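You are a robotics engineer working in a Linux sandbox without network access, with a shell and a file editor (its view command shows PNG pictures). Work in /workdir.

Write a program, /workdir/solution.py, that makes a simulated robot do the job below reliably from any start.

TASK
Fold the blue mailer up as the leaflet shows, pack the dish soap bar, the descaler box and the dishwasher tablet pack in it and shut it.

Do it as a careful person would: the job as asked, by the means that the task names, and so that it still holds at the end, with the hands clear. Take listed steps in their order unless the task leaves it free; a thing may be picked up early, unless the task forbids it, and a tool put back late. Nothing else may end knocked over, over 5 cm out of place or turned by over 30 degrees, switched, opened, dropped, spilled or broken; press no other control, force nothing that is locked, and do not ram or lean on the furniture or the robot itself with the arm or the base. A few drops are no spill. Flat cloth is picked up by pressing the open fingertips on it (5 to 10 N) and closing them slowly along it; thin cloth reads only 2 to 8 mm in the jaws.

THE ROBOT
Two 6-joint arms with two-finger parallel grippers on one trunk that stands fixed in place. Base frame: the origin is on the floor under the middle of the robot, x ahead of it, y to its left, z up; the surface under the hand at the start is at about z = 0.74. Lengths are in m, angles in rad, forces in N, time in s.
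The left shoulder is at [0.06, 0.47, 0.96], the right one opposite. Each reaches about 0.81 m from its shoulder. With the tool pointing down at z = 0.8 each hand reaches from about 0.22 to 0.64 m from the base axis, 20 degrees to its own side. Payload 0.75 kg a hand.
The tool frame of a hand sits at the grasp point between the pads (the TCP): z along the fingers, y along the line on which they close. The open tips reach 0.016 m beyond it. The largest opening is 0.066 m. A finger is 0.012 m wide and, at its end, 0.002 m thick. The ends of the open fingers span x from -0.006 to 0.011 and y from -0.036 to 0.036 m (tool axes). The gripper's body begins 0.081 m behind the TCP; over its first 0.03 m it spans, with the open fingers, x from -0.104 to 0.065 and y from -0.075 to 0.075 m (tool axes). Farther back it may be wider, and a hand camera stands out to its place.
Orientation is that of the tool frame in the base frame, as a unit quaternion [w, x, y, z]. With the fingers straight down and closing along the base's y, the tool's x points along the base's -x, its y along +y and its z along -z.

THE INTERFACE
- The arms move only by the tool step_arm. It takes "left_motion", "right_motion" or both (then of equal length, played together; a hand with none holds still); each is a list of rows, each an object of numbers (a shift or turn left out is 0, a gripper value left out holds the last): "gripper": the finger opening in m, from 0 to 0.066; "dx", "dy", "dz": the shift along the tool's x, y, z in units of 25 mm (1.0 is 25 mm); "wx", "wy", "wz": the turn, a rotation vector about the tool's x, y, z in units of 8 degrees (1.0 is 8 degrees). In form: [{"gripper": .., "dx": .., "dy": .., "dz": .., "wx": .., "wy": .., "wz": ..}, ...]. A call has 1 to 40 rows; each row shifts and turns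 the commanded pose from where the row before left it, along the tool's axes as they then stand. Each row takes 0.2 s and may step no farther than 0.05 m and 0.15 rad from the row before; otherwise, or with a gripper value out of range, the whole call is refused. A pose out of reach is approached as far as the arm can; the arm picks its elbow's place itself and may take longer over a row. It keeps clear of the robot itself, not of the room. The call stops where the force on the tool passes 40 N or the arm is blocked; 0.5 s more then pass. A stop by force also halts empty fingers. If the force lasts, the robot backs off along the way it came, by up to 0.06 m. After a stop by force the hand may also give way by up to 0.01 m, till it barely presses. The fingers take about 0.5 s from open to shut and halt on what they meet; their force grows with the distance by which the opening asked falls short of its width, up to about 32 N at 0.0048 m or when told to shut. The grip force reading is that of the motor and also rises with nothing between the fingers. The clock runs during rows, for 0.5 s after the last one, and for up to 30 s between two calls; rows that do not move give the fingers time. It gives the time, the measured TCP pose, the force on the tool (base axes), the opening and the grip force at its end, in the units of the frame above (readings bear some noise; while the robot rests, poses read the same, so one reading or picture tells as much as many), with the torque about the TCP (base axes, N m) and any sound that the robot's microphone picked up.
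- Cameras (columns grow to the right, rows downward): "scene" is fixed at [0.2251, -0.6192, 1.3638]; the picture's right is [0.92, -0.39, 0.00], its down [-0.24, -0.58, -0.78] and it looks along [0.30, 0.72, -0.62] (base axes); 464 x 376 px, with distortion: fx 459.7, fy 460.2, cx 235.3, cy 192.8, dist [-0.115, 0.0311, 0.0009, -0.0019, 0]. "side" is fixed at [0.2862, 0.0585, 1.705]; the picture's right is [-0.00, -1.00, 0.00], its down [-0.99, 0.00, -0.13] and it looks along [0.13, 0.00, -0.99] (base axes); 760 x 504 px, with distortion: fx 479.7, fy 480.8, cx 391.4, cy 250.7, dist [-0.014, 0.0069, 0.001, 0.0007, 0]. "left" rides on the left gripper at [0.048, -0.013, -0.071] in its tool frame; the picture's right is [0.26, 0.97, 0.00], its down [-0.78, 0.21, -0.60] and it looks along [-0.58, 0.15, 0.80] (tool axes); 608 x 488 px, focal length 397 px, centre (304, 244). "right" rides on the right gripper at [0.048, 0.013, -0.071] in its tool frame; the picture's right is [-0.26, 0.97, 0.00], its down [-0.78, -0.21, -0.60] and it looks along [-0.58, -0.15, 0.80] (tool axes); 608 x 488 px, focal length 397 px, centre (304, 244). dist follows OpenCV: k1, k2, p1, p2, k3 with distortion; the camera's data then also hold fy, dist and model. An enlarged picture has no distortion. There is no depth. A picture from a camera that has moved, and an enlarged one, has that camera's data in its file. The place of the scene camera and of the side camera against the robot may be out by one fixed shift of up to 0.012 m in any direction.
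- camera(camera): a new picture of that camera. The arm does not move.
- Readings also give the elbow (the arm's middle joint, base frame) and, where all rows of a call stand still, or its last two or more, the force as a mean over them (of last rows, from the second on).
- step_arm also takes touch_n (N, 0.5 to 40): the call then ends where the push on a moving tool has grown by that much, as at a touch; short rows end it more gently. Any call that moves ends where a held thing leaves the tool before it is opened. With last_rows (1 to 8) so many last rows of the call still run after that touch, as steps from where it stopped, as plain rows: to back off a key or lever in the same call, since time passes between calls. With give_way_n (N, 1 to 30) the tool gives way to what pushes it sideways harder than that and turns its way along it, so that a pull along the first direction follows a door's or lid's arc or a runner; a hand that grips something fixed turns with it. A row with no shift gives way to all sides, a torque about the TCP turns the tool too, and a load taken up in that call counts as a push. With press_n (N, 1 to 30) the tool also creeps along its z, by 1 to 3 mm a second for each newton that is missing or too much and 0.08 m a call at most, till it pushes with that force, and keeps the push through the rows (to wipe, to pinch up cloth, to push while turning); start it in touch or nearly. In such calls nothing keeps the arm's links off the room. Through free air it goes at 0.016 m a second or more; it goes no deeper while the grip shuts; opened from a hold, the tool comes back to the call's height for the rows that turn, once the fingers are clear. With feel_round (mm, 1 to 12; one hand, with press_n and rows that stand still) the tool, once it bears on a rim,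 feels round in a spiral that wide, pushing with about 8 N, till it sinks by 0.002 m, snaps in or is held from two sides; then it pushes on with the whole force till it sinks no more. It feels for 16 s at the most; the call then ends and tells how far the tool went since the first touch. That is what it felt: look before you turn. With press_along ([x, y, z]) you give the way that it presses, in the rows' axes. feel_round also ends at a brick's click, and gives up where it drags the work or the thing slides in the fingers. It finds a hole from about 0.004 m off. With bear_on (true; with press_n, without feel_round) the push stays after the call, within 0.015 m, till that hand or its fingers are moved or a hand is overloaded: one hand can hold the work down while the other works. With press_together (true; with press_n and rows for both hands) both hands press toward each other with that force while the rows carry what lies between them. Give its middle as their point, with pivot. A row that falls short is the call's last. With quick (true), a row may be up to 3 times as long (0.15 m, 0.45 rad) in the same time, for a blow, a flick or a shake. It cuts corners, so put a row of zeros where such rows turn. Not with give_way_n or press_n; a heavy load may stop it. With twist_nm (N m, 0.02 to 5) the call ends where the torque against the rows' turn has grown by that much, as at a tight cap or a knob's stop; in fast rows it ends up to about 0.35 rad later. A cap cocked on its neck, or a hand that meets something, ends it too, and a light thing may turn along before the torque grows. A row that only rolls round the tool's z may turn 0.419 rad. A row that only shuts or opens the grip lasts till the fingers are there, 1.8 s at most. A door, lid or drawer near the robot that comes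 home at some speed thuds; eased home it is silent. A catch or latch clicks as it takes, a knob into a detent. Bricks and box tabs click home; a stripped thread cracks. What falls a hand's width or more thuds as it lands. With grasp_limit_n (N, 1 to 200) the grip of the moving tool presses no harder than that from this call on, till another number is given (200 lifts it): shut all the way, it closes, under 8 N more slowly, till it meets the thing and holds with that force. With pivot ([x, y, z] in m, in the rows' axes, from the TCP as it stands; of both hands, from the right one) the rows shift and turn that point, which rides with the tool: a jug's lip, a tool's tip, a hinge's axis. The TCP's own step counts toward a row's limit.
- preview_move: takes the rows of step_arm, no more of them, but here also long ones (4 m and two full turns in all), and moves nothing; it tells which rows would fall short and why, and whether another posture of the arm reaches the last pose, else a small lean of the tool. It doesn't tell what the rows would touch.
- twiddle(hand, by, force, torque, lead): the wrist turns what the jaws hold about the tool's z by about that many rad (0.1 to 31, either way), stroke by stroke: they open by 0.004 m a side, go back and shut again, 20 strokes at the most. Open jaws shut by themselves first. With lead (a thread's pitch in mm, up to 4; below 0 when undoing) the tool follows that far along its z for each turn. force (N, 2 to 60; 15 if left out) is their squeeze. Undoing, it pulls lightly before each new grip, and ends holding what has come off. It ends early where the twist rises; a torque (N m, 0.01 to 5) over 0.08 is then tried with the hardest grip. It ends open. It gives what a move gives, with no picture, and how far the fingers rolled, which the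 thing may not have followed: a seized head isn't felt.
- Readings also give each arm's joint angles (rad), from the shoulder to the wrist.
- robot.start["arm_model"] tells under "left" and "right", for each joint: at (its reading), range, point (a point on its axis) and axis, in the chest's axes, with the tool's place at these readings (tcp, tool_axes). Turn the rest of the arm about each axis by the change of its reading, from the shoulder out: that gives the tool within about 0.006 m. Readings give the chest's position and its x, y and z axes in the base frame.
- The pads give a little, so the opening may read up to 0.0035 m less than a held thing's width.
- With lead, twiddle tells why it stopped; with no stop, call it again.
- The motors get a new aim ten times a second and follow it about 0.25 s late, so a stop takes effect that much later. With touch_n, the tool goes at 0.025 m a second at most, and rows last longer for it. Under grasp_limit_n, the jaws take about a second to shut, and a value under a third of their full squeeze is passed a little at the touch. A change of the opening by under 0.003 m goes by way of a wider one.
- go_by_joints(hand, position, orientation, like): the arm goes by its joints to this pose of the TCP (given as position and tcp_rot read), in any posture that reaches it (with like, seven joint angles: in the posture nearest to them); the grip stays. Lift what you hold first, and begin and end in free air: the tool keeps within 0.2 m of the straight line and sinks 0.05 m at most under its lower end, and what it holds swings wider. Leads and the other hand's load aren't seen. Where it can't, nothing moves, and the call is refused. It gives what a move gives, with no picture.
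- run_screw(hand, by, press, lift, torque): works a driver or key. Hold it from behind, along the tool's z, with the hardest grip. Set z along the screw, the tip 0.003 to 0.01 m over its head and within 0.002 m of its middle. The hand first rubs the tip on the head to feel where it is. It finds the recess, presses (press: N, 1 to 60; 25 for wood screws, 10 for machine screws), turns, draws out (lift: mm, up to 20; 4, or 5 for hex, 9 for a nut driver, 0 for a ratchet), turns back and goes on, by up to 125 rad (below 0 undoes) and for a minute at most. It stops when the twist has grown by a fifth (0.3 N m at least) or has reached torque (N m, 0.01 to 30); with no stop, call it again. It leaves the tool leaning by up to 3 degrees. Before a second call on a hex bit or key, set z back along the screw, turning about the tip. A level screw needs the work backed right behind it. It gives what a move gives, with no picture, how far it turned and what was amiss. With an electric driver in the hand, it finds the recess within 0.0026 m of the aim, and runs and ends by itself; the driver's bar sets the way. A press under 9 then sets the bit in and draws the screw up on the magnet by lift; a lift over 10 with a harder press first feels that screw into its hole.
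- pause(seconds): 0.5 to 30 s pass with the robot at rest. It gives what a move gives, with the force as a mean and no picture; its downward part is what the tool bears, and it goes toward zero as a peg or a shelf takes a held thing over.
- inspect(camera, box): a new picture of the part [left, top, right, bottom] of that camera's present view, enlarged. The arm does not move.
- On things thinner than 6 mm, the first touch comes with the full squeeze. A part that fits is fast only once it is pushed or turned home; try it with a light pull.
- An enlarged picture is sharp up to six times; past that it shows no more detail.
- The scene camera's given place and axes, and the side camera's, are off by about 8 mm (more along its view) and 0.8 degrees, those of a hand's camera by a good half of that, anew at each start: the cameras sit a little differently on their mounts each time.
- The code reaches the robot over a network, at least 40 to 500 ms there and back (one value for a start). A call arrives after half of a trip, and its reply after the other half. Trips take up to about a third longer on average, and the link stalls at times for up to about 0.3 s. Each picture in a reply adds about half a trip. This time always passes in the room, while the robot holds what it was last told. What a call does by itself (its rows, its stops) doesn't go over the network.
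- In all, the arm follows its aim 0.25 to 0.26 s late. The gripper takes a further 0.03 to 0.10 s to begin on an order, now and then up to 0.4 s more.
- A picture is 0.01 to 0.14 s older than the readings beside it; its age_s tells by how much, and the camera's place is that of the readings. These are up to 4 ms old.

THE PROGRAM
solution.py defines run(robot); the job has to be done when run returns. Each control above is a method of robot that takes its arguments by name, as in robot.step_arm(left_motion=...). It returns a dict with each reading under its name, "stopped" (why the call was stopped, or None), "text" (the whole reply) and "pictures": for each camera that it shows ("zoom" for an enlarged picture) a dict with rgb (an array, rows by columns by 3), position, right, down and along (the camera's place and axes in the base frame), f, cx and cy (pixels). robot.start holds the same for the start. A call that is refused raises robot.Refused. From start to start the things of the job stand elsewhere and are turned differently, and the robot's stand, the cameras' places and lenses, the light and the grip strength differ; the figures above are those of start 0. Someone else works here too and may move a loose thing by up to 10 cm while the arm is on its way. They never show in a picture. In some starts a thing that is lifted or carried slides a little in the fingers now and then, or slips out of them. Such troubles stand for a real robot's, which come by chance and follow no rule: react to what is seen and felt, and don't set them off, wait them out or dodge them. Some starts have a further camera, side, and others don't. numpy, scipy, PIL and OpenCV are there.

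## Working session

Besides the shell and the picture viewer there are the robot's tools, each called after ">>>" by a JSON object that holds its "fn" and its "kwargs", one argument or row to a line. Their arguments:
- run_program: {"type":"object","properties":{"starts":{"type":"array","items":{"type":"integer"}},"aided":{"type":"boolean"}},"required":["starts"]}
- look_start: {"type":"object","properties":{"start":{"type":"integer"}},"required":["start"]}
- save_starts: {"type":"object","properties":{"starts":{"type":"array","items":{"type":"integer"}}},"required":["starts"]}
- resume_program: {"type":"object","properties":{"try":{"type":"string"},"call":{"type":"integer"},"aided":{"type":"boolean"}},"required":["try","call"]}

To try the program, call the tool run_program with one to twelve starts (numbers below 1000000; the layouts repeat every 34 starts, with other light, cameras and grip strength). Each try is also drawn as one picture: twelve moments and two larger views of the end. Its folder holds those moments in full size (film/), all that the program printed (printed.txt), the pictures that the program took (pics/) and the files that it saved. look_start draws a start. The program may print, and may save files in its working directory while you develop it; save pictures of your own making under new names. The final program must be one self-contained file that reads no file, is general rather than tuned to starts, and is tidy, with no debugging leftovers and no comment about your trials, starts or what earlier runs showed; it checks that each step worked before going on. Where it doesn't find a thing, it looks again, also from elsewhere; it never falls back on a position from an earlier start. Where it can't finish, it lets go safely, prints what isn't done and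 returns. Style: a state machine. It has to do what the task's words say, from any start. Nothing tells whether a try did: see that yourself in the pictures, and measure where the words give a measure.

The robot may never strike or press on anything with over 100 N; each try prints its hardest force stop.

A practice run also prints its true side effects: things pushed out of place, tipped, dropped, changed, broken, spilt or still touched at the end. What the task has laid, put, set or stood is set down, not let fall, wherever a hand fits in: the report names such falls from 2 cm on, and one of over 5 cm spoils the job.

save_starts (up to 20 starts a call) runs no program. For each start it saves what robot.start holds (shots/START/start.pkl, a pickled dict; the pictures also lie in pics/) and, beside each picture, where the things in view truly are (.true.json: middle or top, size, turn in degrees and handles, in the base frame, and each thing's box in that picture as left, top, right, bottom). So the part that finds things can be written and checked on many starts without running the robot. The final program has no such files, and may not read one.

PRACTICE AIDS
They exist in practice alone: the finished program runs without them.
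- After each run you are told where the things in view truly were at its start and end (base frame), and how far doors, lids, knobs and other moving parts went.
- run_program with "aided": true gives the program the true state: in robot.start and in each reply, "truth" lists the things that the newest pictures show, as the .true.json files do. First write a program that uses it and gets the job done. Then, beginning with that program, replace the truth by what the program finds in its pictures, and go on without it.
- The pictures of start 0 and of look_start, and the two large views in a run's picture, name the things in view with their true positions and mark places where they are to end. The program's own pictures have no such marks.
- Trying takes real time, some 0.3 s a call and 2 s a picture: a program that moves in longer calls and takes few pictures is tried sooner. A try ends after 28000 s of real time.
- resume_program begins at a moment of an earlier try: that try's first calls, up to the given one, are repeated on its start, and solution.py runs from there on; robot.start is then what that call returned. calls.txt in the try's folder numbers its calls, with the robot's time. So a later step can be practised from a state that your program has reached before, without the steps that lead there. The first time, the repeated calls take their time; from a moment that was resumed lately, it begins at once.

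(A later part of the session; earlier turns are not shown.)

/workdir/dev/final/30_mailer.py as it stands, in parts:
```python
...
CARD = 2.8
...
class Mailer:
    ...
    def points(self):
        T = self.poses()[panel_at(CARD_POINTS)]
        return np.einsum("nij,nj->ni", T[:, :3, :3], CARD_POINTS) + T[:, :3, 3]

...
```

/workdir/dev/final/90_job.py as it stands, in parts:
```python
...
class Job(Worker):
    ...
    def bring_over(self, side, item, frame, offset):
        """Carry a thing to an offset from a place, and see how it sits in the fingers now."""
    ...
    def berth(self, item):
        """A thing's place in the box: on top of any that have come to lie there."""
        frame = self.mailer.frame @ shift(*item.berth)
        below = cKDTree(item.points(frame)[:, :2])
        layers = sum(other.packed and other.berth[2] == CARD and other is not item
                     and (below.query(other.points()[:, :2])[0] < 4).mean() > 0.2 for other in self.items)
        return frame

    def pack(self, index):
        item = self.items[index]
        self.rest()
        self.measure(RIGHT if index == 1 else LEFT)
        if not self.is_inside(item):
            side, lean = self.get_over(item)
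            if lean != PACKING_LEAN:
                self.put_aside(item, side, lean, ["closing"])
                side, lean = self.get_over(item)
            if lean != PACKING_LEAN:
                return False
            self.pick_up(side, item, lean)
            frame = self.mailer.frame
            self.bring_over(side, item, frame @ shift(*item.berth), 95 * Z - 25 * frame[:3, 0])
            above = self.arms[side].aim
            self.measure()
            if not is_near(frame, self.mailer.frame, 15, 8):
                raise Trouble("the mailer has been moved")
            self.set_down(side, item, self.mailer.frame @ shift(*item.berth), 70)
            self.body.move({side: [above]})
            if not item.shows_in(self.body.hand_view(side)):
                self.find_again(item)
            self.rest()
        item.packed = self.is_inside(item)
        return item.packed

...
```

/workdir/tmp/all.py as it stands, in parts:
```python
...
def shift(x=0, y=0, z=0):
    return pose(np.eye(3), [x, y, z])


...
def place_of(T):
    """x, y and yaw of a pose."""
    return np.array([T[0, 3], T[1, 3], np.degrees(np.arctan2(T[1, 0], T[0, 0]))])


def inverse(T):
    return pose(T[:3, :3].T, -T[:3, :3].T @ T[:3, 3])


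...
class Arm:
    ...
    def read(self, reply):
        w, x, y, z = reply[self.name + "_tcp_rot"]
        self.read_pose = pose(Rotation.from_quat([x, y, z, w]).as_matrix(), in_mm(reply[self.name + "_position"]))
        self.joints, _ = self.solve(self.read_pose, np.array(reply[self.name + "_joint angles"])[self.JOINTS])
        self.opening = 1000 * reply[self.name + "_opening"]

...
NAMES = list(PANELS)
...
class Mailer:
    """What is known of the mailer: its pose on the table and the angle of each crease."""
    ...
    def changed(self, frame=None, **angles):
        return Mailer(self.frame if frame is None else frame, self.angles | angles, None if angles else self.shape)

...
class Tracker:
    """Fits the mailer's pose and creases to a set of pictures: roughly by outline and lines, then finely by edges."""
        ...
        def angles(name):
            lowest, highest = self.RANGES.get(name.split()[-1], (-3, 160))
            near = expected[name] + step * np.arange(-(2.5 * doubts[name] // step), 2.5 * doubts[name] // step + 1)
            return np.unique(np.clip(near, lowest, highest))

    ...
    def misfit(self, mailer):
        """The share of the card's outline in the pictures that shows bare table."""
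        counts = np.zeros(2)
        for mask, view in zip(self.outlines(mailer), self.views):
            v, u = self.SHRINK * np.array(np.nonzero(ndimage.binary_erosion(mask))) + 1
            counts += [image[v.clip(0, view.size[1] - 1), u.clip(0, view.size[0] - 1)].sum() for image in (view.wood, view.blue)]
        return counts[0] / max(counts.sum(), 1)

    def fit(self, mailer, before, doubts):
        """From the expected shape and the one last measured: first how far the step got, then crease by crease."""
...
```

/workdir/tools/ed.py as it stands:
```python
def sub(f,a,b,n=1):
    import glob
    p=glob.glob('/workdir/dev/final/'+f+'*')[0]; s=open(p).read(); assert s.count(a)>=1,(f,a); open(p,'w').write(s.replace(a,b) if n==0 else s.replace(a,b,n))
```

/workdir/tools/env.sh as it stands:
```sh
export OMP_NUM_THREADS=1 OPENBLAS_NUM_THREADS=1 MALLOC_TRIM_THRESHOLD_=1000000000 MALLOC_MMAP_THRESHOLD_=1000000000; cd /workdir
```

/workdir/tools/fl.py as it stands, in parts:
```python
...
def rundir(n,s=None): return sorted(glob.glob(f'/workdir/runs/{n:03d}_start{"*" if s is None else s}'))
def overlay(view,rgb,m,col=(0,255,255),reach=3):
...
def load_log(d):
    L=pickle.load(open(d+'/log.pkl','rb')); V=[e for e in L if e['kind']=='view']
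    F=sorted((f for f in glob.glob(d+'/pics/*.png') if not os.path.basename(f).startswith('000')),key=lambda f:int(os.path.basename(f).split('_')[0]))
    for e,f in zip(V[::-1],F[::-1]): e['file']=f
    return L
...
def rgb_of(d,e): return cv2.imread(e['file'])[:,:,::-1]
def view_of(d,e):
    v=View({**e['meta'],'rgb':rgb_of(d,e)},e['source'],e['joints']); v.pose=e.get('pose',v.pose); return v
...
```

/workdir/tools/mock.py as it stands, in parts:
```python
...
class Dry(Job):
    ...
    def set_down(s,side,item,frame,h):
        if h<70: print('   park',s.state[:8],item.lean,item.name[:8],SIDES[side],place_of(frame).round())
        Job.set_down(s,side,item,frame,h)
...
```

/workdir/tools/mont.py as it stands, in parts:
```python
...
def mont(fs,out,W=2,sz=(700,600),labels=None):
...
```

```bash
cd /workdir; cat dev/final/52_tracking.py dev/final/55_items.py; cat tools/mock.py; cat dev/aid.py dev/t.py
```

```text
# ---------------------------------------------------------------- following the mailer as it is folded

class Tracker:
    """Fits the mailer's pose and creases to a set of pictures: roughly by outline and lines, then finely by edges."""

    SHRINK = 3
    RANGES = {"base": (0, 92), "ear": (-60, 120), "wing": (-40, 120), "lid": (-20, 95), "tuck": (-40, 112)}

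    def __init__(self, views, near):
        self.views = views
        self.votes = [cv2.resize(view.blue - view.ground, None, fx=1 / self.SHRINK, fy=1 / self.SHRINK,
                                 interpolation=cv2.INTER_AREA) for view in views]
        self.cell_areas = [(self.SHRINK * np.linalg.norm(view.eye - near) / view.focal) ** 2 for view in views]

    def outlines(self, mailer):
        """For each picture, a small mask of where the card should show."""
        corners = [apply(T, np.c_[outline, 0 * outline[:, 0]]) for T, outline in zip(mailer.poses(), OUTLINES)]
        ends, corners = np.cumsum([len(part) for part in corners])[:-1], np.vstack(corners)
        for view, votes in zip(self.views, self.votes):
            pixels, depth = view.project(corners)
            mask = np.zeros(votes.shape, np.uint8)
            for polygon, nearest in zip(np.split(np.int32(16 * ((pixels + 0.5) / self.SHRINK - 0.5)), ends), np.split(depth, ends)):
                if nearest.min() > 10:
                    cv2.fillPoly(mask, [polygon], 1, shift=4)
            yield mask > 0

    def cover(self, mailer):
        """How many mm² of blue the card would cover in the pictures, less those of ground."""
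        return sum(area * votes[mask].sum() for mask, votes, area in zip(self.outlines(mailer), self.votes, self.cell_areas))

    def lines(self, mailer, chosen):
        """How well the pictures show a line along the chosen edges, on the same scale."""
        total = 0
        for view in self.views:
            edges = Edges(view, mailer, chosen)
            inner = edges.profile(view.colour, np.array([-3.0]))
            change = np.abs(edges.profile(view.colour, np.array([0.0, 2, 4])) - inner).max((1, 2))
            blue, dark = edges.profile(view.blue, np.array([-3.0]))[:, 0], edges.profile(view.dark, np.array([4.0]))[:, 0]
            total += (30 * (np.clip(change / 0.35, 0, 1) - 0.45) * blue * (1 - dark)).sum()
        return total

    def slide(self, mailer, steps):
        """Move the mailer over the table while that lets it cover more blue."""
        best = self.cover(mailer)
        for step in steps:
            for _ in range(8):
                moves = [mailer.changed(mailer.frame @ on_table(*sign * step * way))
                         for way in np.diag([1, 1, 0.5]) for sign in (1, -1)]
                scores = [self.cover(move) for move in moves]
                if max(scores) < best + 20:
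                    break
                best, mailer = max(scores), moves[np.argmax(scores)]
        return mailer

    def search(self, mailer):
        """Look for the mailer all round where it was, on its base and on its back."""
        places = grid(np.arange(-120, 121, 24), np.arange(-120, 121, 24), [-24, 0, 24]).reshape(-1, 3)
        shapes = [mailer.changed(base=angle) for angle in {0, 10 * round(mailer.angles["back"] / 10)}]
        moves = sorted((shape.changed(mailer.frame @ on_table(*place)) for shape in shapes for place in places), key=self.cover)
        return max((self.slide(move, (12, 6, 3)) for move in moves[-4:]), key=self.cover)

    def swing(self, mailer, names, expected, doubts, step):
        """Try some creases at all angles that they may have."""
        def angles(name):
            lowest, highest = self.RANGES.get(name.split()[-1], (-3, 160))
            near = expected[name] + step * np.arange(-(2.5 * doubts[name] // step), 2.5 * doubts[name] // step + 1)
            return np.unique(np.clip(near, lowest, highest))

        def score(guess):
            surprise = sum(min(abs(guess.angles[name] - expected[name]) / 15, 1) for name in names)
            return self.cover(guess) + self.lines(guess, chosen) - 250 * surprise

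        chosen = MOVED_BY[EDGE_PANEL][:, [NAMES.index(name) for name in names]].any(1)
        return max((mailer.changed(**dict(zip(names, values))) for values in itertools.product(*map(angles, names))), key=score)

    def refine(self, mailer, doubts):
        """Gauss-Newton on the edges. Each camera may be a little out of place."""
        hinges = len(NAMES)
        spread = np.r_[15, 15, 8, [doubts[name] for name in NAMES], [0.8] * 3 * len(self.views)]
        values, place, angles = 0 * spread, place_of(mailer.frame), np.array([mailer.angles[name] for name in NAMES])
        for reach in (8, 6, 4, 3, 2, 2):
            poses = mailer.poses()
            pivots, axes = (np.einsum("nij,nj->ni", poses[:, :3, :3], v) for v in (CREASE_POINTS, CREASE_AXES))
            pivots, axes = np.vstack([mailer.frame[:3, 3], pivots + poses[:, :3, 3]]), np.vstack([Z, axes])
            rows, errors = [], []
            for index, view in enumerate(self.views):
                points, panels, across, misses = match_edges(view, mailer, reach)
                turning = np.radians(np.einsum("nhi,ni->nh", np.cross(axes, points[:, None] - pivots), across))
                J = np.zeros((len(points), len(spread)))
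                J[:, :2], J[:, 2:3 + hinges] = across[:, :2], turning * MOVED_BY[panels][:, [0, *range(hinges)]]
                own = slice(3 + hinges + 3 * index, 6 + hinges + 3 * index)
                J[:, own] = across
                rows.append(J)
                errors.append(misses - across @ values[own])
            J, errors = np.vstack(rows), np.concatenate(errors)
            weighted = J.T * robust_weights(errors, reach)
            values = values + np.linalg.solve(weighted @ J + np.diag(spread ** -2.0), weighted @ errors - values / spread ** 2)
            mailer = Mailer(on_table(*(place + values[:3])), dict(zip(NAMES, angles + values[3:3 + hinges])))
        return mailer

    def misfit(self, mailer):
        """The share of the card's outline in the pictures that shows bare table."""
        counts = np.zeros(2)
        for mask, view in zip(self.outlines(mailer), self.views):
            v, u = self.SHRINK * np.array(np.nonzero(ndimage.binary_erosion(mask))) + 1
            counts += [image[v.clip(0, view.size[1] - 1), u.clip(0, view.size[0] - 1)].sum() for image in (view.wood, view.blue)]
        return counts[0] / max(counts.sum(), 1)

    def fit(self, mailer, before, doubts):
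        """From the expected shape and the one last measured: first how far the step got, then crease by crease."""
        expected, doubtful = mailer.angles, [name for name in NAMES if doubts[name] >= 10]
        mailer = self.slide(mailer, (8, 4, 2))
        if doubtful:
            chosen = MOVED_BY[EDGE_PANEL][:, [NAMES.index(name) for name in doubtful]].any(1)
            shapes = [mailer.changed(**{name: before[name] + share * (expected[name] - before[name]) for name in doubtful})
                      for share in np.linspace(1, 0, 11)]
            mailer = shapes[np.argmax([self.cover(shape) + self.lines(shape, chosen) + 300 * (shape is shapes[0]) for shape in shapes])]
            mailer = self.refine(self.slide(mailer, (4, 2)), doubts)
        if "lid" in doubtful and "tuck" in doubtful:
            mailer = self.swing(mailer, ["lid", "tuck"], expected, doubts, 12)
        for name in doubtful:
            mailer = self.swing(mailer, [name], expected, doubts, 4)
        return self.refine(mailer, {name: min(doubt, 6) for name, doubt in doubts.items()})


# ---------------------------------------------------------------- the things to pack

class Item:
    """A thing to pack: its size and colour, its place in the mailer, and where it was last seen."""

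    def __init__(self, name, size, colour, berth):
        self.name, self.size, self.colour, self.berth = name, np.array(size, float), colour, np.array(berth, float)
        self.frame, self.packed = None, False
        self.origin = self.lean = self.taken = self.slide = None

    def corners(self):
        return grid([-0.5, 0.5], [-0.5, 0.5], [0, 1]).reshape(-1, 3) * self.size

    def points(self, frame=None):
        length, width, height = self.size
        return apply(self.frame if frame is None else frame,
                     block((-length / 2, length / 2), (-width / 2, width / 2), (0, height), 8))

    def lies_in(self, area):
        return area.query(self.points()[:, :2])[0].min() < 12

    def evidence(self, view):
        """+1 for a pixel of its colour, +0.2 for one that may be glare on it, -1 for a pixel of something else."""
        colours = {"yellow": (view.tint > 0.06) & (view.blueness < 0.25) & (view.light > 0.5),
                   "red": (view.tint < -0.08 - 0.3 * np.maximum(1.05 - view.light, 0)) & (view.light > 0.25),
                   "white": (np.abs(view.blueness / view.neutral - 1.1) < 0.55) & (view.light > 0.5)}
        own, glare = colours.pop(self.colour), colours.pop("white", False) & (view.light > 1.05)
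        other = np.any([(view.blueness < 0.5 * view.neutral) & (view.light > 0.25), view.blue, *colours.values()], axis=0)
        return np.float32(np.select([own, glare, other], [1, 0.2, -1]))

    def shows_in(self, view):
        """Whether a picture shows the thing where it is thought to be."""
        top = self.points()
        pixels, _ = view.project(top[top[:, 2] > top[:, 2].max() - 1])
        return sample(self.evidence(view), pixels[view.contains(pixels)]).sum() > 0

    def search(self, views, room, centre, span):
        """Find the top face in several pictures at once; gives its pose, or None."""
        def evidence(points):
            votes = np.array([view.seen_at(self.evidence(view), points) for view in views])
            weights = (votes != 0) + 1.5 * (votes > 0.9)
            return (weights * votes).sum(0) / np.maximum(weights.sum(0), 1) * room.on_table(points)

        shapes = turned([self.corners()[[0, 2, 6, 4], :2]], range(0, 180, 6))
        frame, inside, around = best_match(evidence, centre, span, self.size[2], shapes, 3, 21)
        self.scores = inside, around  # DEV
        return frame if inside > 0.3 and around > 0.3 else None

    def lettering(self, view, frame, margin=0):
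        """The fine detail of the top face and a margin round it, in cells of 1 mm."""
        cells = grid(np.arange(-24 - 5 * margin, 25 + 5 * margin), np.arange(-14 - margin, 15 + margin), [self.size[2]])
        patch = cv2.GaussianBlur(np.log(view.seen_at(view.light, apply(frame, cells[:, :, 0])) + 0.1), (0, 0), 0.7)
        return np.clip(patch - cv2.GaussianBlur(patch, (0, 0), 2.5), -0.1, 0.1)

    def slide_in(self, view, frame):
        """How the held thing has moved from frame since it was taken, told by its lettering; None if that is not seen."""
        best = 0.4, None
        for z, tip in itertools.product(range(-14, 5, 2), range(-28, 29, 4)):
            move = shift(z=z) @ turn(Y, tip, self.size[2] / 2 * Z)
            scores = cv2.matchTemplate(self.lettering(view, frame @ move, 3), self.taken, cv2.TM_CCOEFF_NORMED).max(1)
            if scores.max() > best[0]:
                best = scores.max(), move @ shift(x=scores.argmax() - 15)
        self.scores = best[0]  # DEV
        return best[1]

    def sight(self, view, near):
        """Fit the outline of the whole thing to one close picture; gives its pose, or None."""
        image, height = self.evidence(view), self.size[2]
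        x, y, yaw = place_of(near)
        for span, yaws, cell in ((24, range(-30, 31, 5), 2), (4, np.arange(-4, 4.1, 1), 0.5)):
            shapes = {}
            for angle in yaw + np.array(yaws):
                rays = apply(on_table(x, y, angle), self.corners()) - view.eye
                level = view.eye + rays * ((height - view.eye[2]) / rays[:, 2:])
                shapes[angle] = [cv2.convexHull(np.float32(level[:, :2] - [x, y]))[:, 0]]
            frame, inside, around = best_match(lambda points: view.seen_at(image, points), (x, y), (span, span), height,
                                               shapes, cell, 10)
            x, y, yaw = place_of(frame)
        self.scores = inside, around  # DEV
        return frame if inside > 0.45 and around > 0.55 else None


def things_to_pack():
    return [Item("descaler box", (68, 40, 17), "red", (2, 24, CARD)),
            Item("dishwasher tablet pack", (74, 42, 17), "white", (2, -23, CARD)),
            Item("dish soap bar", (72, 46, 18), "yellow", (2, 0, CARD + 17))]


"""mock.py START... : dry run of the Job with perfect vision; prints troubles and near misses"""
exec(open('/workdir/tools/fl.py').read())
import traceback, collections
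VERB=os.environ.get('V')
class Mock:
    class Refused(Exception): pass
    def __init__(s,n): s.start=start(n); s.r={k:v for k,v in s.start.items()}; s.r['stopped']=None; s.r['text']=''; s.t=0; s.n=0; s.pics=0; s.notes={}
    def note(s,kind,v):
        w=[f.name for f in traceback.extract_stack() if f.name in vars(Job) or f.name in('look','survey_views')]; k=(s.job.state,w[-1],kind)
        s.notes[k]=min(s.notes.get(k,999),round(v))
    def step_arm(s,**kw):
        j=s.job; s.n+=1; n=max(len(v) for k,v in kw.items() if k.endswith('motion')); s.t+=0.8+0.2*n; G={}
        for side,a in j.arms.items():
            rows=kw.get(a.name+'_motion',[]); G[side]=[]
            for row in rows:
                d=np.array([row.get(k,0) for k in ('dx','dy','dz')])*25; w=np.array([row.get(k,0) for k in ('wx','wy','wz')])*np.radians(8)
                assert np.linalg.norm(d)<=50 and np.linalg.norm(w)<=0.15,(d,w)
                q=TR[side].pop(0)
                if 'gripper' in row: assert 0<=row['gripper']<=.066; s.r[a.name+'_opening']=row['gripper']
                G[side].append((q,s.r[a.name+'_opening']*1000))
                if abs(q[4])<0.22: s.note('q5',np.degrees(q[4]))
            if rows:
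                T=a.chain(q)[0]; x,y,z,w=Rotation.from_matrix(T[:3,:3]).as_quat(); s.r.update({a.name+'_position':T[:3,3]/1000+TABLE_TOP,a.name+'_tcp_rot':[w,x,y,z],a.name+'_joint angles':np.insert(q,2,0)})
            else: G[side]=[(a.joints,a.opening)]*n
        its=[i.points() for i in j.items if i.frame is not None and not i.packed]; tree=cKDTree(np.vstack(its)) if its else None
        for i in range(0,n):
            P={k:j.arms[k].shape(G[k][i][0],max(G[k][i][1],j.arms[k].grip if len(j.arms[k].held) else 0)) for k in G}
            g=cKDTree(P[1]).query(P[-1],distance_upper_bound=30)[0].min()
            if g<12: s.note('arms',g)
            for k in G:
                if SIDES[k]+'_motion' not in kw: continue
                c=j.room.clearance(P[k])
                if c<8:
                    p=P[k][np.argmin([j.room.clearance(p[None]) for p in P[k]])]; s.note('plate' if p[0]<200 else 'rack' if p[1]>j.room.rack-30 else 'leaflet',c)
                if P[k][:,2].min()<-2: s.note('low',P[k][:,2].min())
                if tree and not any(f.name in('pick_up','set_down','draw_in') for f in traceback.extract_stack()):
                    g=tree.query(P[k],distance_upper_bound=30)[0].min()
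                    if g<6: s.note('item',g)
        r=dict(s.r)
        for side,a in j.arms.items():
            if r[a.name+'_opening']==0:
                r[a.name+'_opening']=0.002
                for it in j.items:
                    if j.holds[side] is it or it.frame is not None and not it.packed and np.linalg.norm(it.frame[:3,3]-1000*(r[a.name+'_position']-TABLE_TOP))<30: r[a.name+'_opening']=it.size[1]/1000
        if kw.get('grasp_limit_n')==10: r['heard']='click'
        return r
    def go_by_joints(s,**k): s.t+=1.5; return dict(s.r)
    def pause(s,seconds): s.t+=seconds; return dict(s.r)
TR={1:[],-1:[]}; _o=Arm.rows
def rows(a,path,load): TR[a.side]+=list(path); return _o(a,path,load)
Arm.rows=rows
def nopic(b,*a,**k): b.robot.pics+=1; b.robot.t+=.5
Body.hand_view=Body.fixed_view=nopic
class Dry(Job):
    def survey(s):
        s.survey_views(); n=s.n; views=[View(p,k) for k,p in start(n)['pictures'].items() if k in('side','scene')]; frame=true_M(n); T=truth(n)
        s.room.find_edges(views,frame)
        for it in s.items: t=T[it.name]; it.frame=on_table(t['centre'][0]*1000,t['centre'][1]*1000,t['yaw'])
        s.mailer=Mailer(frame); s.room.set_heights(ROOMS[n%34]['heights']); s.room.rack=ROOMS[n%34]['rack']; s.room.front=ROOMS[n%34]['front']; s.room.right=ROOMS[n%34]['right']; s.choose_places(); return True
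    def calibrate_on(s,views,frame,least): s.ncal=len(views); return frame
    def track(s,views): return s.mailer
    def sight_item(s,side,item): return True
    def step(s,state):
        t=s.body.robot.t; c=time.process_time(); ok=Job.step(s,state)
        if VERB: print('  ',state,ok,'%ds cpu %.1f'%(s.body.robot.t-t,time.process_time()-c))
        if not ok: s.tries=s.TRIES-1
        return ok
    def give_up(s): print('   GAVE UP at',s.state)
    def recover(s): pass
    def set_down(s,side,item,frame,h):
        if h<70: print('   park',s.state[:8],item.lean,item.name[:8],SIDES[side],place_of(frame).round())
        Job.set_down(s,side,item,frame,h)
    def draw_in(s,item):
        a=place_of(item.frame); Job.draw_in(s,item); print('   draw',item.name[:8],a.round(),place_of(item.frame).round())
Item.shows_in=lambda *a:True
ROOMS=pickle.load(open('/workdir/tmp/rooms.pkl','rb'))
if __name__=='__main__':
  for n in map(int,sys.argv[1:]):
    m=Mock(n); j=m.job=Dry(m); j.n=n; TR[1].clear(); TR[-1].clear(); c=time.process_time(); R=ROOMS[n%34]
    print('start',n,place_of(true_M(n)).round(),'front',R['front'],'right',R['right'],'rack',R['rack'])
    try: j.run()
    except Exception: print(traceback.format_exc()[-900:])
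    print('   ',*[np.int32(place_of(p).round()) for p in j.places.values()],'cal',getattr(j,'ncal',0),'calls',m.n,'pics',m.pics,'t %d cpu %d'%(m.t,time.process_time()-c))
    for k,v in m.notes.items(): print('    ',*k,v)
    sys.stdout.flush()
# truth instead of the tracker; logs what the tracker would get
def true_state(truth):
    A={}; M=None
    for t in truth or []:
        n=t["name"]
        if n=="blue mailer": M=on_table(t["centre"][0]*1000,t["centre"][1]*1000,t["yaw"]+90); A["tilt"]=t["tilt"]
        elif n.startswith("blue mailer ") and "now" in t:
            A[n[12:].replace("wall top","top").replace(" wall","").replace("lid wing","wing").replace(" flap","")]=t["now"]
    return M,A
def gather(views):
    M=None; A={}
    for v in views:
        m,a=true_state(v.entry["truth"]); A|=a; M=m if m is not None else M
    return M,A
def short(A): return " ".join("%s%.0f"%("".join(w[0] if len(k.split())>1 else w[:2] for w in k.split()),v) for k,v in sorted(A.items()) if abs(v)>2.5)
_cal=Job.calibrate_on
def _calibrate_on(s,views,frame,least):
    f=_cal(s,views,frame,least); M,_=gather(views)
    if f is not None and M is not None: s.B=f@inverse(M); note("  cal",list(s.agreeing.values()),fmt(place_of(f)),"true",fmt(place_of(M)))
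    LOG.append(dict(kind="cal",frame=f,true=M,poses=[v.pose for v in views],calls=[v.entry["call"] for v in views],arms={k:(a.offsets,a.base,a.camera) for k,a in s.arms.items()},fixed=dict(s.body.fixed_poses)))
    return f
Job.calibrate_on=_calibrate_on
_track=Worker.track
USE_TRUTH=False
def _aided(s,views):
    M,A=gather(views); tilt=A.pop("tilt",0)
    LOG.append(dict(kind="track",where=where(),state=s.state,calls=[v.entry["call"] for v in views],frame=s.mailer.frame,angles=dict(s.mailer.angles),doubts=dict(s.doubts),true=(M,A,tilt),B=getattr(s,"B",None),
        arms={k:dict(pose=a.pose,opening=a.opening,points=np.float32(a.shape(a.joints,a.opening))) for k,a in s.arms.items()},holds={k:str(h) for k,h in s.holds.items()},items=[(i.frame,i.packed) for i in s.items]))
    m=s.mailer.changed(s.mailer.frame if M is None else s.B@M,**A) if USE_TRUTH else _track(s,views)
    LOG[-1]["result"]=(m.frame,dict(m.angles)); s.last_true=(M,A,tilt)
    return m
Worker.track=_aided
_ls=Job.step
def _step2(s,state):
    ok=_ls(s,state)
    if not ok: print("FAILED",state,s.body.robot.n)
    if not getattr(s,"last_true",None): note("ok" if ok else "FAILED")
    if getattr(s,"last_true",None) and s.last_true[0] is not None: M,A,t=s.last_true; note("    ","ok" if ok else "FAILED",fmt(place_of(M)),"t%d"%t if t else "",short(A)); s.last_true=None
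    return ok
Job.step=_step2
SHOW=("back","front","lid","tuck")
PROBE=("shut the lid",); PROBE_IN=("lead_tuck_in",); Job.TRIES=3
```

```bash
cd /workdir; . tools/env.sh; cat > tmp/e1.py <<'EOF'
exec(open('/workdir/tools/ed.py').read())
sub('90','''        """A thing's place in the box: on top of any that have come to lie there."""
        frame = self.mailer.frame @ shift(*item.berth)
        below = cKDTree(item.points(frame)[:, :2])
        layers = sum(other.packed and other.berth[2] == CARD and other is not item
                     and (below.query(other.points()[:, :2])[0] < 4).mean() > 0.2 for other in self.items)
        return frame
''','''        """A thing's place in the box: on top of those that lie there already."""
        frame = self.mailer.frame @ shift(*item.berth)
        outline = cKDTree(item.points(frame)[:, :2])
        tops = [other.frame[2, 3] + other.size[2] for other in self.items
                if other.packed and (outline.query(other.points()[:, :2])[0] < 4).mean() > 0.2]
        return shift(z=max(tops + [CARD])) @ frame
''')
sub('90','self.bring_over(side, item, frame @ shift(*item.berth), 95 * Z','self.bring_over(side, item, self.berth(item), 95 * Z')
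sub('90','self.set_down(side, item, self.mailer.frame @ shift(*item.berth), 70)','self.set_down(side, item, self.berth(item), 70)')
sub('55','(2, 24, CARD)','(2, 24)')
sub('55','(2, -23, CARD)','(2, -23)')
sub('55','(2, 0, CARD + 17)','(2, 0)')
sub('55','self.berth = name, np.array(size, float), colour, np.array(berth, float)','self.berth = name, np.array(size, float), colour, berth')
EOF
python3 tmp/e1.py; grep -n "berth" dev/final/*.py; sed -i 's/^Item.shows_in=lambda \*a:True/Item.shows_in=lambda *a:True; Item.lettering=lambda *a:None; Item.slide_in=lambda *a:np.eye(4)/' tools/mock.py; cat tools/fl.py tools/tr.py; cat dev/final/30_mailer.py
```

```text
dev/final/55_items.py:6:    def __init__(self, name, size, colour, berth):
dev/final/55_items.py:7:        self.name, self.size, self.colour, self.berth = name, np.array(size, float), colour, berth
dev/final/90_job.py:605:    def berth(self, item):
dev/final/90_job.py:607:        frame = self.mailer.frame @ shift(*item.berth)
dev/final/90_job.py:626:            self.bring_over(side, item, self.berth(item), 95 * Z - 25 * frame[:3, 0])
dev/final/90_job.py:631:            self.set_down(side, item, self.berth(item), 70)
import sys,pickle,glob,json,os,time
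sys.path.insert(0,'/workdir/tools'); from mont import mont
exec(compile(''.join(open(f).read() for f in sorted(glob.glob('/workdir/dev/final/*.py'))),'/workdir/tmp/all.py','exec'))
open('/workdir/tmp/all.py','w').write(''.join(open(f).read() for f in sorted(glob.glob('/workdir/dev/final/*.py'))))
np.set_printoptions(precision=1,suppress=True,linewidth=200)
TP=pickle.load(open('/workdir/tmp/true_pose.pkl','rb'))
def true_M(s): y,c=TP[s%34]; return on_table(c[0],c[1],np.degrees(y))
def start(s): return pickle.load(open(f'/workdir/shots/{s}/start.pkl','rb'))
def truth(s):
    T={}
    for f in glob.glob(f'/workdir/shots/{s}/pics/*.true.json'):
        for t in json.load(open(f))['things']: T[t['name']]=t
    return T
SAVED=list(range(34))+list(range(1020,1040))
def rundir(n,s=None): return sorted(glob.glob(f'/workdir/runs/{n:03d}_start{"*" if s is None else s}'))
def overlay(view,rgb,m,col=(0,255,255),reach=3):
    im=rgb[:,:,::-1].copy()
    P=m.poses()
    for T,o in zip(P,OUTLINES):
        p=np.vstack([np.linspace(a,b,12) for a,b in zip(o,np.roll(o,-1,0))]); sg=np.sign((view.eye-T[:3,3])@T[:3,2]); Q=apply(T,np.c_[p,np.full(len(p),sg*1.4)]); uv,d=view.project(Q)
        vis=(m.first_hit(view.eye,Q-view.eye)>1-4/d)&(d>15)
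        for i in range(len(uv)-1):
            if vis[i] and vis[i+1]: cv2.line(im,tuple(np.int32(uv[i]*8)),tuple(np.int32(uv[i+1]*8)),col,1,cv2.LINE_AA,3)
    if reach:
        p,_,a,ms=match_edges(view,m,reach)
        for u in view.project(p+a*ms[:,None])[0]: cv2.circle(im,tuple(np.int32(u*8)),12,(0,0,255),-1,cv2.LINE_AA,3)
    return im
def load_log(d):
    L=pickle.load(open(d+'/log.pkl','rb')); V=[e for e in L if e['kind']=='view']
    F=sorted((f for f in glob.glob(d+'/pics/*.png') if not os.path.basename(f).startswith('000')),key=lambda f:int(os.path.basename(f).split('_')[0]))
    for e,f in zip(V[::-1],F[::-1]): e['file']=f
    return L
def load_start(d):
    st=pickle.load(open(d+'/start.pkl','rb'))
    for n,p in st['pictures'].items(): p['rgb']=cv2.imread(f'{d}/pics/000_{n}.png')[:,:,::-1]
    return st
def rgb_of(d,e): return cv2.imread(e['file'])[:,:,::-1]
def view_of(d,e):
    v=View({**e['meta'],'rgb':rgb_of(d,e)},e['source'],e['joints']); v.pose=e.get('pose',v.pose); return v
def load_job(d,call=None):
    import zlib
    M=pickle.load(open(d+'/marks.pkl','rb')); m=M[-1] if call is None else [m for m in M if m[1]==call or m[0]==call][-1]
    def un(o):
        if type(o) is tuple and len(o)==3 and isinstance(o[0],str) and o[0]=='@':
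            x=object.__new__(globals()[o[1]]); x.__dict__.update(un(o[2])); return x
        if type(o) is dict: return {k:un(v) for k,v in o.items()}
        if type(o) is list: return [un(v) for v in o]
        return o
    return un(pickle.loads(zlib.decompress(m[2])))
"""tr.py RUN START [noside] [v] [a-b]: run the tracker over the logged looks, chained"""
exec(open('/workdir/tools/fl.py').read())
def abbr(k): return "".join(w[0] if len(k.split())>1 else w[:2] for w in k.split())
def entries(run,st):
    d=rundir(run,st)[0]; L=load_log(d); V={e['call']:e for e in L if e['kind']=='view'}; out=[]; prev=None
    for e in L:
        if e['kind']=='track': e['views']=[V[c] for c in e['calls']]; e['before']=prev; out.append(e); prev=e['result']
    return d,out
def track(views,m,before,doubts):
    t=Tracker(views,m.frame[:3,3]); r=t.fit(m,before,doubts); return r,t
if __name__=='__main__':
  run=int(sys.argv[1]); opts=sys.argv[3:]
  for st in sys.argv[2].split(','):
    d,E=entries(run,st); last=None; res=[]
    rng=[tuple(map(int,o.split('-'))) for o in opts if '-' in o]
    for e in E:
        if rng and not rng[0][0]<=e['calls'][-1]<=rng[0][1]: continue
        views=[view_of(d,v) for v in e['views'] if not('noside' in opts and v['source']=='side')]
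        m=Mailer(e['frame'],e['angles']); before=e['before'][1] if e['before'] else m.angles
        ed={k:v for k,v in e['doubts'].items() if k!='pose'}
        if len(ed)==len(NAMES)-1: ed={k:v for k,v in ed.items() if not e['before'] or e['angles'][k]!=e['before'][1][k] or v>4}
        else:
            for sd in SIDES.values():
                if ed.get(sd+' inner')==30: del ed[sd+' inner']
                if ed.get(sd+' back ear')==1: L={f'{sd} {p}':a for p,a in Job.LOCKED.items()}; m=m.changed(**L); ed|=dict.fromkeys(L,0.3)
        if last is None: D=dict.fromkeys(NAMES[1:],0.3 if not rng else 4)
        else: before=last.angles; m=m.changed(**{k:last.angles[k] for k in m.angles if k not in ed})
        D={k:min(v,4) for k,v in D.items()}|ed
        c=time.process_time(); r,t=track(views,m,before,D); c=time.process_time()-c; last=r
        M,A,tilt=e['true']; dp=place_of(inverse(e['B']@M)@r.frame) if M is not None else np.zeros(3)
        bad={abbr(k):(round(r.angles[k]),round(v)) for k,v in A.items() if abs(r.angles[k]-v)>(9 if 'ear' in k or 'top' in k or 'inner' in k else 4)}
        res.append(dp); mf=t.misfit(r)
        if bad or np.abs(dp*[1,1,2]).max()>2.5 or mf>0.13 or 'v' in opts:
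            print(st,e['calls'][-1],e['state'][:14],e['where'].split('/')[-1][:12],len(views),dp,'n%d mf%.3f %.1fs'%(t.matched,mf,c),' '.join('%s%d/%d'%(k,*v) for k,v in bad.items()),flush=True)
        if 'pic' in opts:
            fs=[]
            for i,(v,ve) in enumerate(zip(views,[v for v in e['views'] if not('noside' in opts and v['source']=='side')])): fs.append(f'/workdir/tmp/o{i}.png'); cv2.imwrite(fs[-1],overlay(v,rgb_of(d,ve),r,reach=2))
            mont(fs,'/workdir/tmp/a.png',3,(560,450))
    print(st,len(res),'rms',np.sqrt(np.mean(np.square(res),0)),'mean',np.mean(res,0))
# ---------------------------------------------------------------- the mailer

CARD = 2.8
HALF_DEPTH, HALF_WIDTH = 45.55, 83.3
WALL, WALL_TOP, LID = 63, 6.85, 87.6
EAR_CREASE, EAR_END = 79.9, 121
WING_CREASE, TUCK_CREASE = 72.3, 196


def panel_table():
    """For each panel: its parent, its outline on the flat blank, and a point and the direction of its crease.

    The base's angle is that by which the whole mailer has tipped backward.
    """
    def mirrored(half):
        return half + [(x, -y) for x, y in half[::-1]]

    table = {
        "base": ("table", mirrored([(-45.55, 83.3), (45.55, 83.3)]), (45.55, 0), (0, 1)),
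        "front": ("base", mirrored([(-97, 2), (-101, 8.5), (-107.8, 11.3), (-107.8, 79.9), (-45.55, 79.9)]),
                  (-45.55, 0), (0, 1)),
        "back": ("base", mirrored([(45.55, 79.9), (108.4, 79.9)]), (45.55, 0), (0, -1)),
        "lid": ("back", mirrored([(108.4, 72.3), (196, 72.3)]), (108.4, 0), (0, -1)),
        "tuck": ("lid", mirrored([(196, 67.2), (230, 67.2), (239, 65.5), (246.3, 60.6), (251, 53.5), (252.7, 45)]),
                 (196, 0), (0, -1))}
    outer = [(-45.5, 83.3), (-46.7, 89.5), (-46.7, 146.3), (46.7, 146.3), (46.7, 89.5), (45.5, 83.3)]
    top = [(-42.4, 146.3), (-42.3, 153.15), (42.3, 153.15), (42.4, 146.3)]
    inner = [(-42.3, 153.15), (-39.2, 213.9), (39.2, 213.9), (42.3, 153.15)]
    ear = [(49, 79.9), (49, 116.6), (53.2, 121), (90.3, 121), (104.9, 96), (106, 79.9)]
    wing = [(111.7, 72.3), (112.8, 81), (117.2, 92.8), (124.9, 104), (136.5, 116.2), (148.5, 125.6), (170.2, 125.6),
            (189.6, 72.3)]
    for k, side in SIDES.items():
        for name, parent, outline in (("outer", "base", outer), ("top", side + " outer", top),
                                      ("inner", side + " top", inner), ("back ear", "back", ear),
                                      ("front ear", "front", [(-x, y) for x, y in ear[::-1]]), ("wing", "lid", wing)):
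            table[f"{side} {name}"] = (parent, [(x, k * y) for x, y in outline[::k]], (0, k * outline[0][1]), (k, 0))
    return table


PANELS = panel_table()
NAMES = list(PANELS)
OUTLINES = [np.array(outline) for _, outline, _, _ in PANELS.values()]
CREASE_POINTS = np.array([[*point, 0] for _, _, point, _ in PANELS.values()], float)
CREASE_AXES = np.array([[*axis, 0] for _, _, _, axis in PANELS.values()], float)


def hinges_above(name):
    return [] if name == "table" else [name] + hinges_above(PANELS[name][0])


MOVED_BY = np.array([[hinge in hinges_above(name) for hinge in NAMES] for name in NAMES])


def panel_poses(angles):
    """For each panel, the transform from the flat blank to the mailer's frame."""
    poses = {}
    for name, point, axis in zip(NAMES, CREASE_POINTS, CREASE_AXES):
        poses[name] = poses.get(PANELS[name][0], shift(z=CARD / 2)) @ turn(axis, angles.get(name, 0), point)
    return poses


def panel_map():
    labels = np.full((1040, 1040), 255, np.uint8)
    for index, outline in enumerate(OUTLINES):
        cv2.fillPoly(labels, [np.int32((outline[:, ::-1] * 2 + 520) * 16)], index, shift=4)
    return labels


PANEL_MAP = panel_map()


def panel_at(points):
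    """Index of the panel at points of the flat blank; 255 beside it."""
    cells = np.clip(np.rint(points[..., :2] * 2 + 520), 0, 1039).astype(int)
    return PANEL_MAP[cells[..., 0], cells[..., 1]]


def edge_samples(spacing=4):
    """Points along the panels' edges: panel index, place, outward normal, and whether the edge is a cut one."""
    rows = []
    for index, outline in enumerate(OUTLINES):
        for a, b in zip(outline, np.roll(outline, -1, 0)):
            along, count = unit(b - a), max(1, int(np.linalg.norm(b - a) / spacing))
            for point in a + (b - a) * (np.arange(count)[:, None] + 0.5) / count:
                at_tab = abs(point[0]) < 12 and abs(point[1]) > 213
                if not at_tab:
                    rows.append([index, *point, -along[1], along[0]])
    rows = np.array(rows)
    return rows[:, 0].astype(int), rows[:, 1:3], rows[:, 3:], panel_at(rows[:, 1:3] + 1.2 * rows[:, 3:]) == 255


EDGE_PANEL, EDGE_POINT, EDGE_NORMAL, EDGE_IS_CUT = edge_samples()
CARD_POINTS = np.vstack([grid(np.arange(-108, 253, 6), np.arange(-213, 214, 6), [0]).reshape(-1, 3),
                         np.c_[EDGE_POINT - 0.6 * EDGE_NORMAL, 0 * EDGE_PANEL]])
CARD_POINTS = CARD_POINTS[panel_at(CARD_POINTS) < 255]


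class Mailer:
    """What is known of the mailer: its pose on the table and the angle of each crease."""

    def __init__(self, frame, angles=None, shape=None):
        self.frame = frame
        self.angles = dict.fromkeys(NAMES, 0.0) | (angles or {})
        self.shape = np.array(list(panel_poses(self.angles).values())) if shape is None else shape

    def changed(self, frame=None, **angles):
        return Mailer(self.frame if frame is None else frame, self.angles | angles, None if angles else self.shape)

    def poses(self):
        return self.frame @ self.shape

    def points(self):
        T = self.poses()[panel_at(CARD_POINTS)]
        return np.einsum("nij,nj->ni", T[:, :3, :3], CARD_POINTS) + T[:, :3, 3]

    def raised(self):
        """A search tree of the points that stand up from the table."""
        points = self.points()
        return cKDTree(points[points[:, 2] > 10])

    def first_hit(self, eye, rays):
        """How many ray lengths from the eye each ray meets a face of the card; infinity if it does not."""
        poses = self.poses()
        origins = np.einsum("pji,pj->pi", poses[:, :3, :3], eye - poses[:, :3, 3])[:, None]
        directions = rays @ poses[:, :3, :3]
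        slope = np.where(np.abs(directions[..., 2]) > 1e-9, directions[..., 2], 1e-9)
        reach = (np.sign(origins[..., 2]) * CARD / 2 - origins[..., 2]) / slope
        inside = panel_at(origins[..., :2] + reach[..., None] * directions[..., :2]) == np.arange(len(NAMES))[:, None]
        return np.where(inside & (reach > 0), reach, np.inf).min(0)
```

```bash
cd /workdir; . tools/env.sh; cat > tools/tr.py <<'EOF'
"""tr.py RUN START [noside] [v] [pic] [a-b]: run the tracker over the logged looks (each from its logged prior)"""
exec(open('/workdir/tools/fl.py').read())
def abbr(k): return "".join(w[0] if len(k.split())>1 else w[:2] for w in k.split())
def entries(run,st):
    d=rundir(run,st)[0]; L=load_log(d); V={e['call']:e for e in L if e['kind']=='view'}; out=[]; prev=None
    for e in L:
        if e['kind']=='track': e['views']=[V[c] for c in e['calls']]; e['before']=prev; out.append(e); prev=e.get('result',prev)
    return d,out
if __name__=='__main__':
  run=int(sys.argv[1]); opts=sys.argv[3:]
  for st in sys.argv[2].split(','):
    d,E=entries(run,st); res=[]
    rng=[tuple(map(int,o.split('-'))) for o in opts if '-' in o]
    for e in E:
        if rng and not rng[0][0]<=e['calls'][-1]<=rng[0][1]: continue
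        ves=[v for v in e['views'] if not('noside' in opts and v['source']=='side')]; views=[view_of(d,v) for v in ves]
        m=Mailer(e['frame'],e['angles']); before=dict.fromkeys(NAMES,0.)|(e['before'][1] if e['before'] else m.angles)
        D=dict.fromkeys(NAMES,0.3)|e['doubts']
        if 'tip' in opts: m=m.changed(base=m.angles['back']); D['base']=30
        c=time.process_time(); t=Tracker(views,m.frame[:3,3]); r=t.fit(m,before,D); c=time.process_time()-c
        M,A,tilt=e['true']; A=A|{'base':tilt}; dp=place_of(inverse(e['B']@M)@r.frame) if M is not None else np.zeros(3)
        bad={abbr(k):(round(r.angles[k]),round(v)) for k,v in A.items() if abs(r.angles[k]-v)>(9 if 'ear' in k or 'top' in k or 'inner' in k else 4) or k=='base' and v>3}
        res.append(dp); mf=t.misfit(r)
        if bad or np.abs(dp*[1,1,2]).max()>2.5 or mf>0.13 or 'v' in opts:
            print(st,e['calls'][-1],e['state'][:14],e['where'].split('/')[-1][:12],len(views),dp,'mf%.3f %.1fs'%(mf,c),' '.join('%s%d/%d'%(k,*v) for k,v in bad.items()),flush=True)
        if 'pic' in opts:
            fs=[]
            for i,(v,ve) in enumerate(zip(views,ves)): fs.append(f'/workdir/tmp/o{i}.png'); cv2.imwrite(fs[-1],overlay(v,rgb_of(d,ve),r,reach=2))
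            mont(fs,'/workdir/tmp/a.png',3,(560,450))
    print(st,len(res),'rms',np.sqrt(np.mean(np.square(res),0)),'mean',np.mean(res,0))
EOF
(python3 tools/tr.py 72 136 tip v 255-275; python3 tools/tr.py 72 137 tip v 365-383;  python3 tools/tr.py 72 146 tip v 280-297; python3 tools/tr.py 72 139 tip v 512-518) 2>&1 | head -c 3000
```

```text
136 260 stand the back hold:1695 4 [-3.4 -0.9 -0.3] mf0.013 1.0s ba22/23
136 273 stand the back recover:1543 5 [-5.7 -0.4 -0.2] mf0.006 1.9s ba28/28
136 2 rms [4.7 0.7 0.3] mean [-4.5 -0.7 -0.3]
137 368 stand the back drag:1656 3 [-7.2 -0.3  0.6] mf0.022 0.7s fr41/45 ba29/29
137 381 stand the back recover:1543 5 [-7.1 -0.8  0.7] mf0.054 2.0s ba28/28
137 2 rms [7.1 0.6 0.7] mean [-7.1 -0.5  0.7]
146 282 stand the back drag:1656 3 [-5.8  0.1 -0.1] mf0.002 0.6s ba29/30
146 295 stand the back recover:1543 5 [-5.4 -0.1  0.1] mf0.005 1.5s ba29/29
146 2 rms [5.6 0.1 0.1] mean [-5.6  0.   0. ]
139 516 fold the left  recover:1543 5 [-38.1   2.8  -0. ] mf0.007 1.9s ba82/83
139 1 rms [38.1  2.8  0. ] mean [-38.1   2.8  -0. ]
```

```bash
cd /workdir; . tools/env.sh; (python3 tools/mock.py 0 3 5 9 > tmp/m1.txt 2>&1 & python3 tools/mock.py 10 27 1 8 > tmp/m2.txt 2>&1; wait); cat tmp/m1.txt tmp/m2.txt | head -c 6000
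```

```text
start 0 [348. -39.  19.] front 240 right -395 rack 350.0
   park lay the  15 descaler left [585. 270.  30.]
   park lay the  15 dishwash right [ 510. -285.    0.]
   park lay the  15 dish soa left [390. 285.  30.]
    [375 -10   0] [375 -10   0] [365   0   0] [365   0   0] [365   0   0] [365   0   0] [375  10   0] cal 29 calls 386 pics 257 t 1132 cpu 30
start 3 [ 325. -175.   12.] front 195 right -495 rack 245.0
   park lay the  15 descaler left [600. 150.   0.]
   park lay the  15 dishwash right [ 525. -375.    0.]
   park lay the  0 dish soa left [495. 135.   0.]
   park fold the 15 dish soa left [285. 210.  90.]
    [ 365 -130    0] [335 -70   0] [ 365 -130    0] [365 -80   0] [345 -40   0] [ 365 -130    0] [425 -50 -10] cal 26 calls 447 pics 282 t 1320 cpu 56
     fold the left wing fold_wing rack 8
     fold the left wing look rack 8
start 5 [ 447. -143.  -35.] front 290 right -445 rack 295.0
   park lay the  35 descaler left [615. 165.   0.]
   park lay the  15 dish soa left [360. 270.   0.]
    [385 -50   0] [385 -50   0] [385 -50   0] [385 -50   0] [385   0   0] [385 -50   0] [385  10   0] cal 28 calls 416 pics 276 t 1221 cpu 32
start 9 [381. -39. -36.] front 235 right -455 rack 295.0
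   draw descaler [318. 267. -27.] [298. 232. -27.]
   park lay the  15 descaler left [300. 255.  60.]
   park lay the  15 dish soa left [585. 225.   0.]
    [375 -50   0] [375 -50   0] [375 -50   0] [375 -50   0] [365 -20   0] [375 -50   0] [375  10   0] cal 29 calls 422 pics 275 t 1231 cpu 36
start 10 [258.  16. -10.] front 175 right -350 rack 395.0
   park lay the  15 descaler left [480. 285.   0.]
   park lay the  15 dishwash right [ 495. -300.    0.]
    [375 -10   0] [375 -10   0] [345 -50 -20] [315 -30  20] [305 -20   0] [345 -50 -20] [395  20 -10] cal 32 calls 420 pics 280 t 1229 cpu 35
start 27 [402. -60. -21.] front 280 right -390 rack 355.0
   park pack the -25 descaler left [600. 180. 120.]
   draw dish soa [ 390.  299. -152.] [ 430.  299. -152.]
    [375 -30   0] [375 -30   0] [375 -30   0] [375 -30   0] [375 -10   0] [375 -30   0] [375  10   0] cal 31 calls 414 pics 275 t 1208 cpu 28
start 1 [297.  82. -28.] front 190 right -285 rack 435.0
   park lay the  15 dishwash right [ 615. -180.    0.]
    [405   0  10] [385 -10  10] [335   0   0] [315 -30  20] [305  40   0] [405   0  10] [385  10   0] cal 32 calls 444 pics 302 t 1292 cpu 33
start 8 [353. -85.  -5.] front 240 right -445 rack 260.0
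   park lay the  15 descaler left [615. 165.   0.]
   park lay the  15 dish soa left [330. 285.  30.]
    [375 -80   0] [375 -50   0] [365 -70 -20] [385 -40 -10] [355 -10 -10] [365 -70 -20] [365  20   0] cal 27 calls 418 pics 275 t 1238 cpu 43
```

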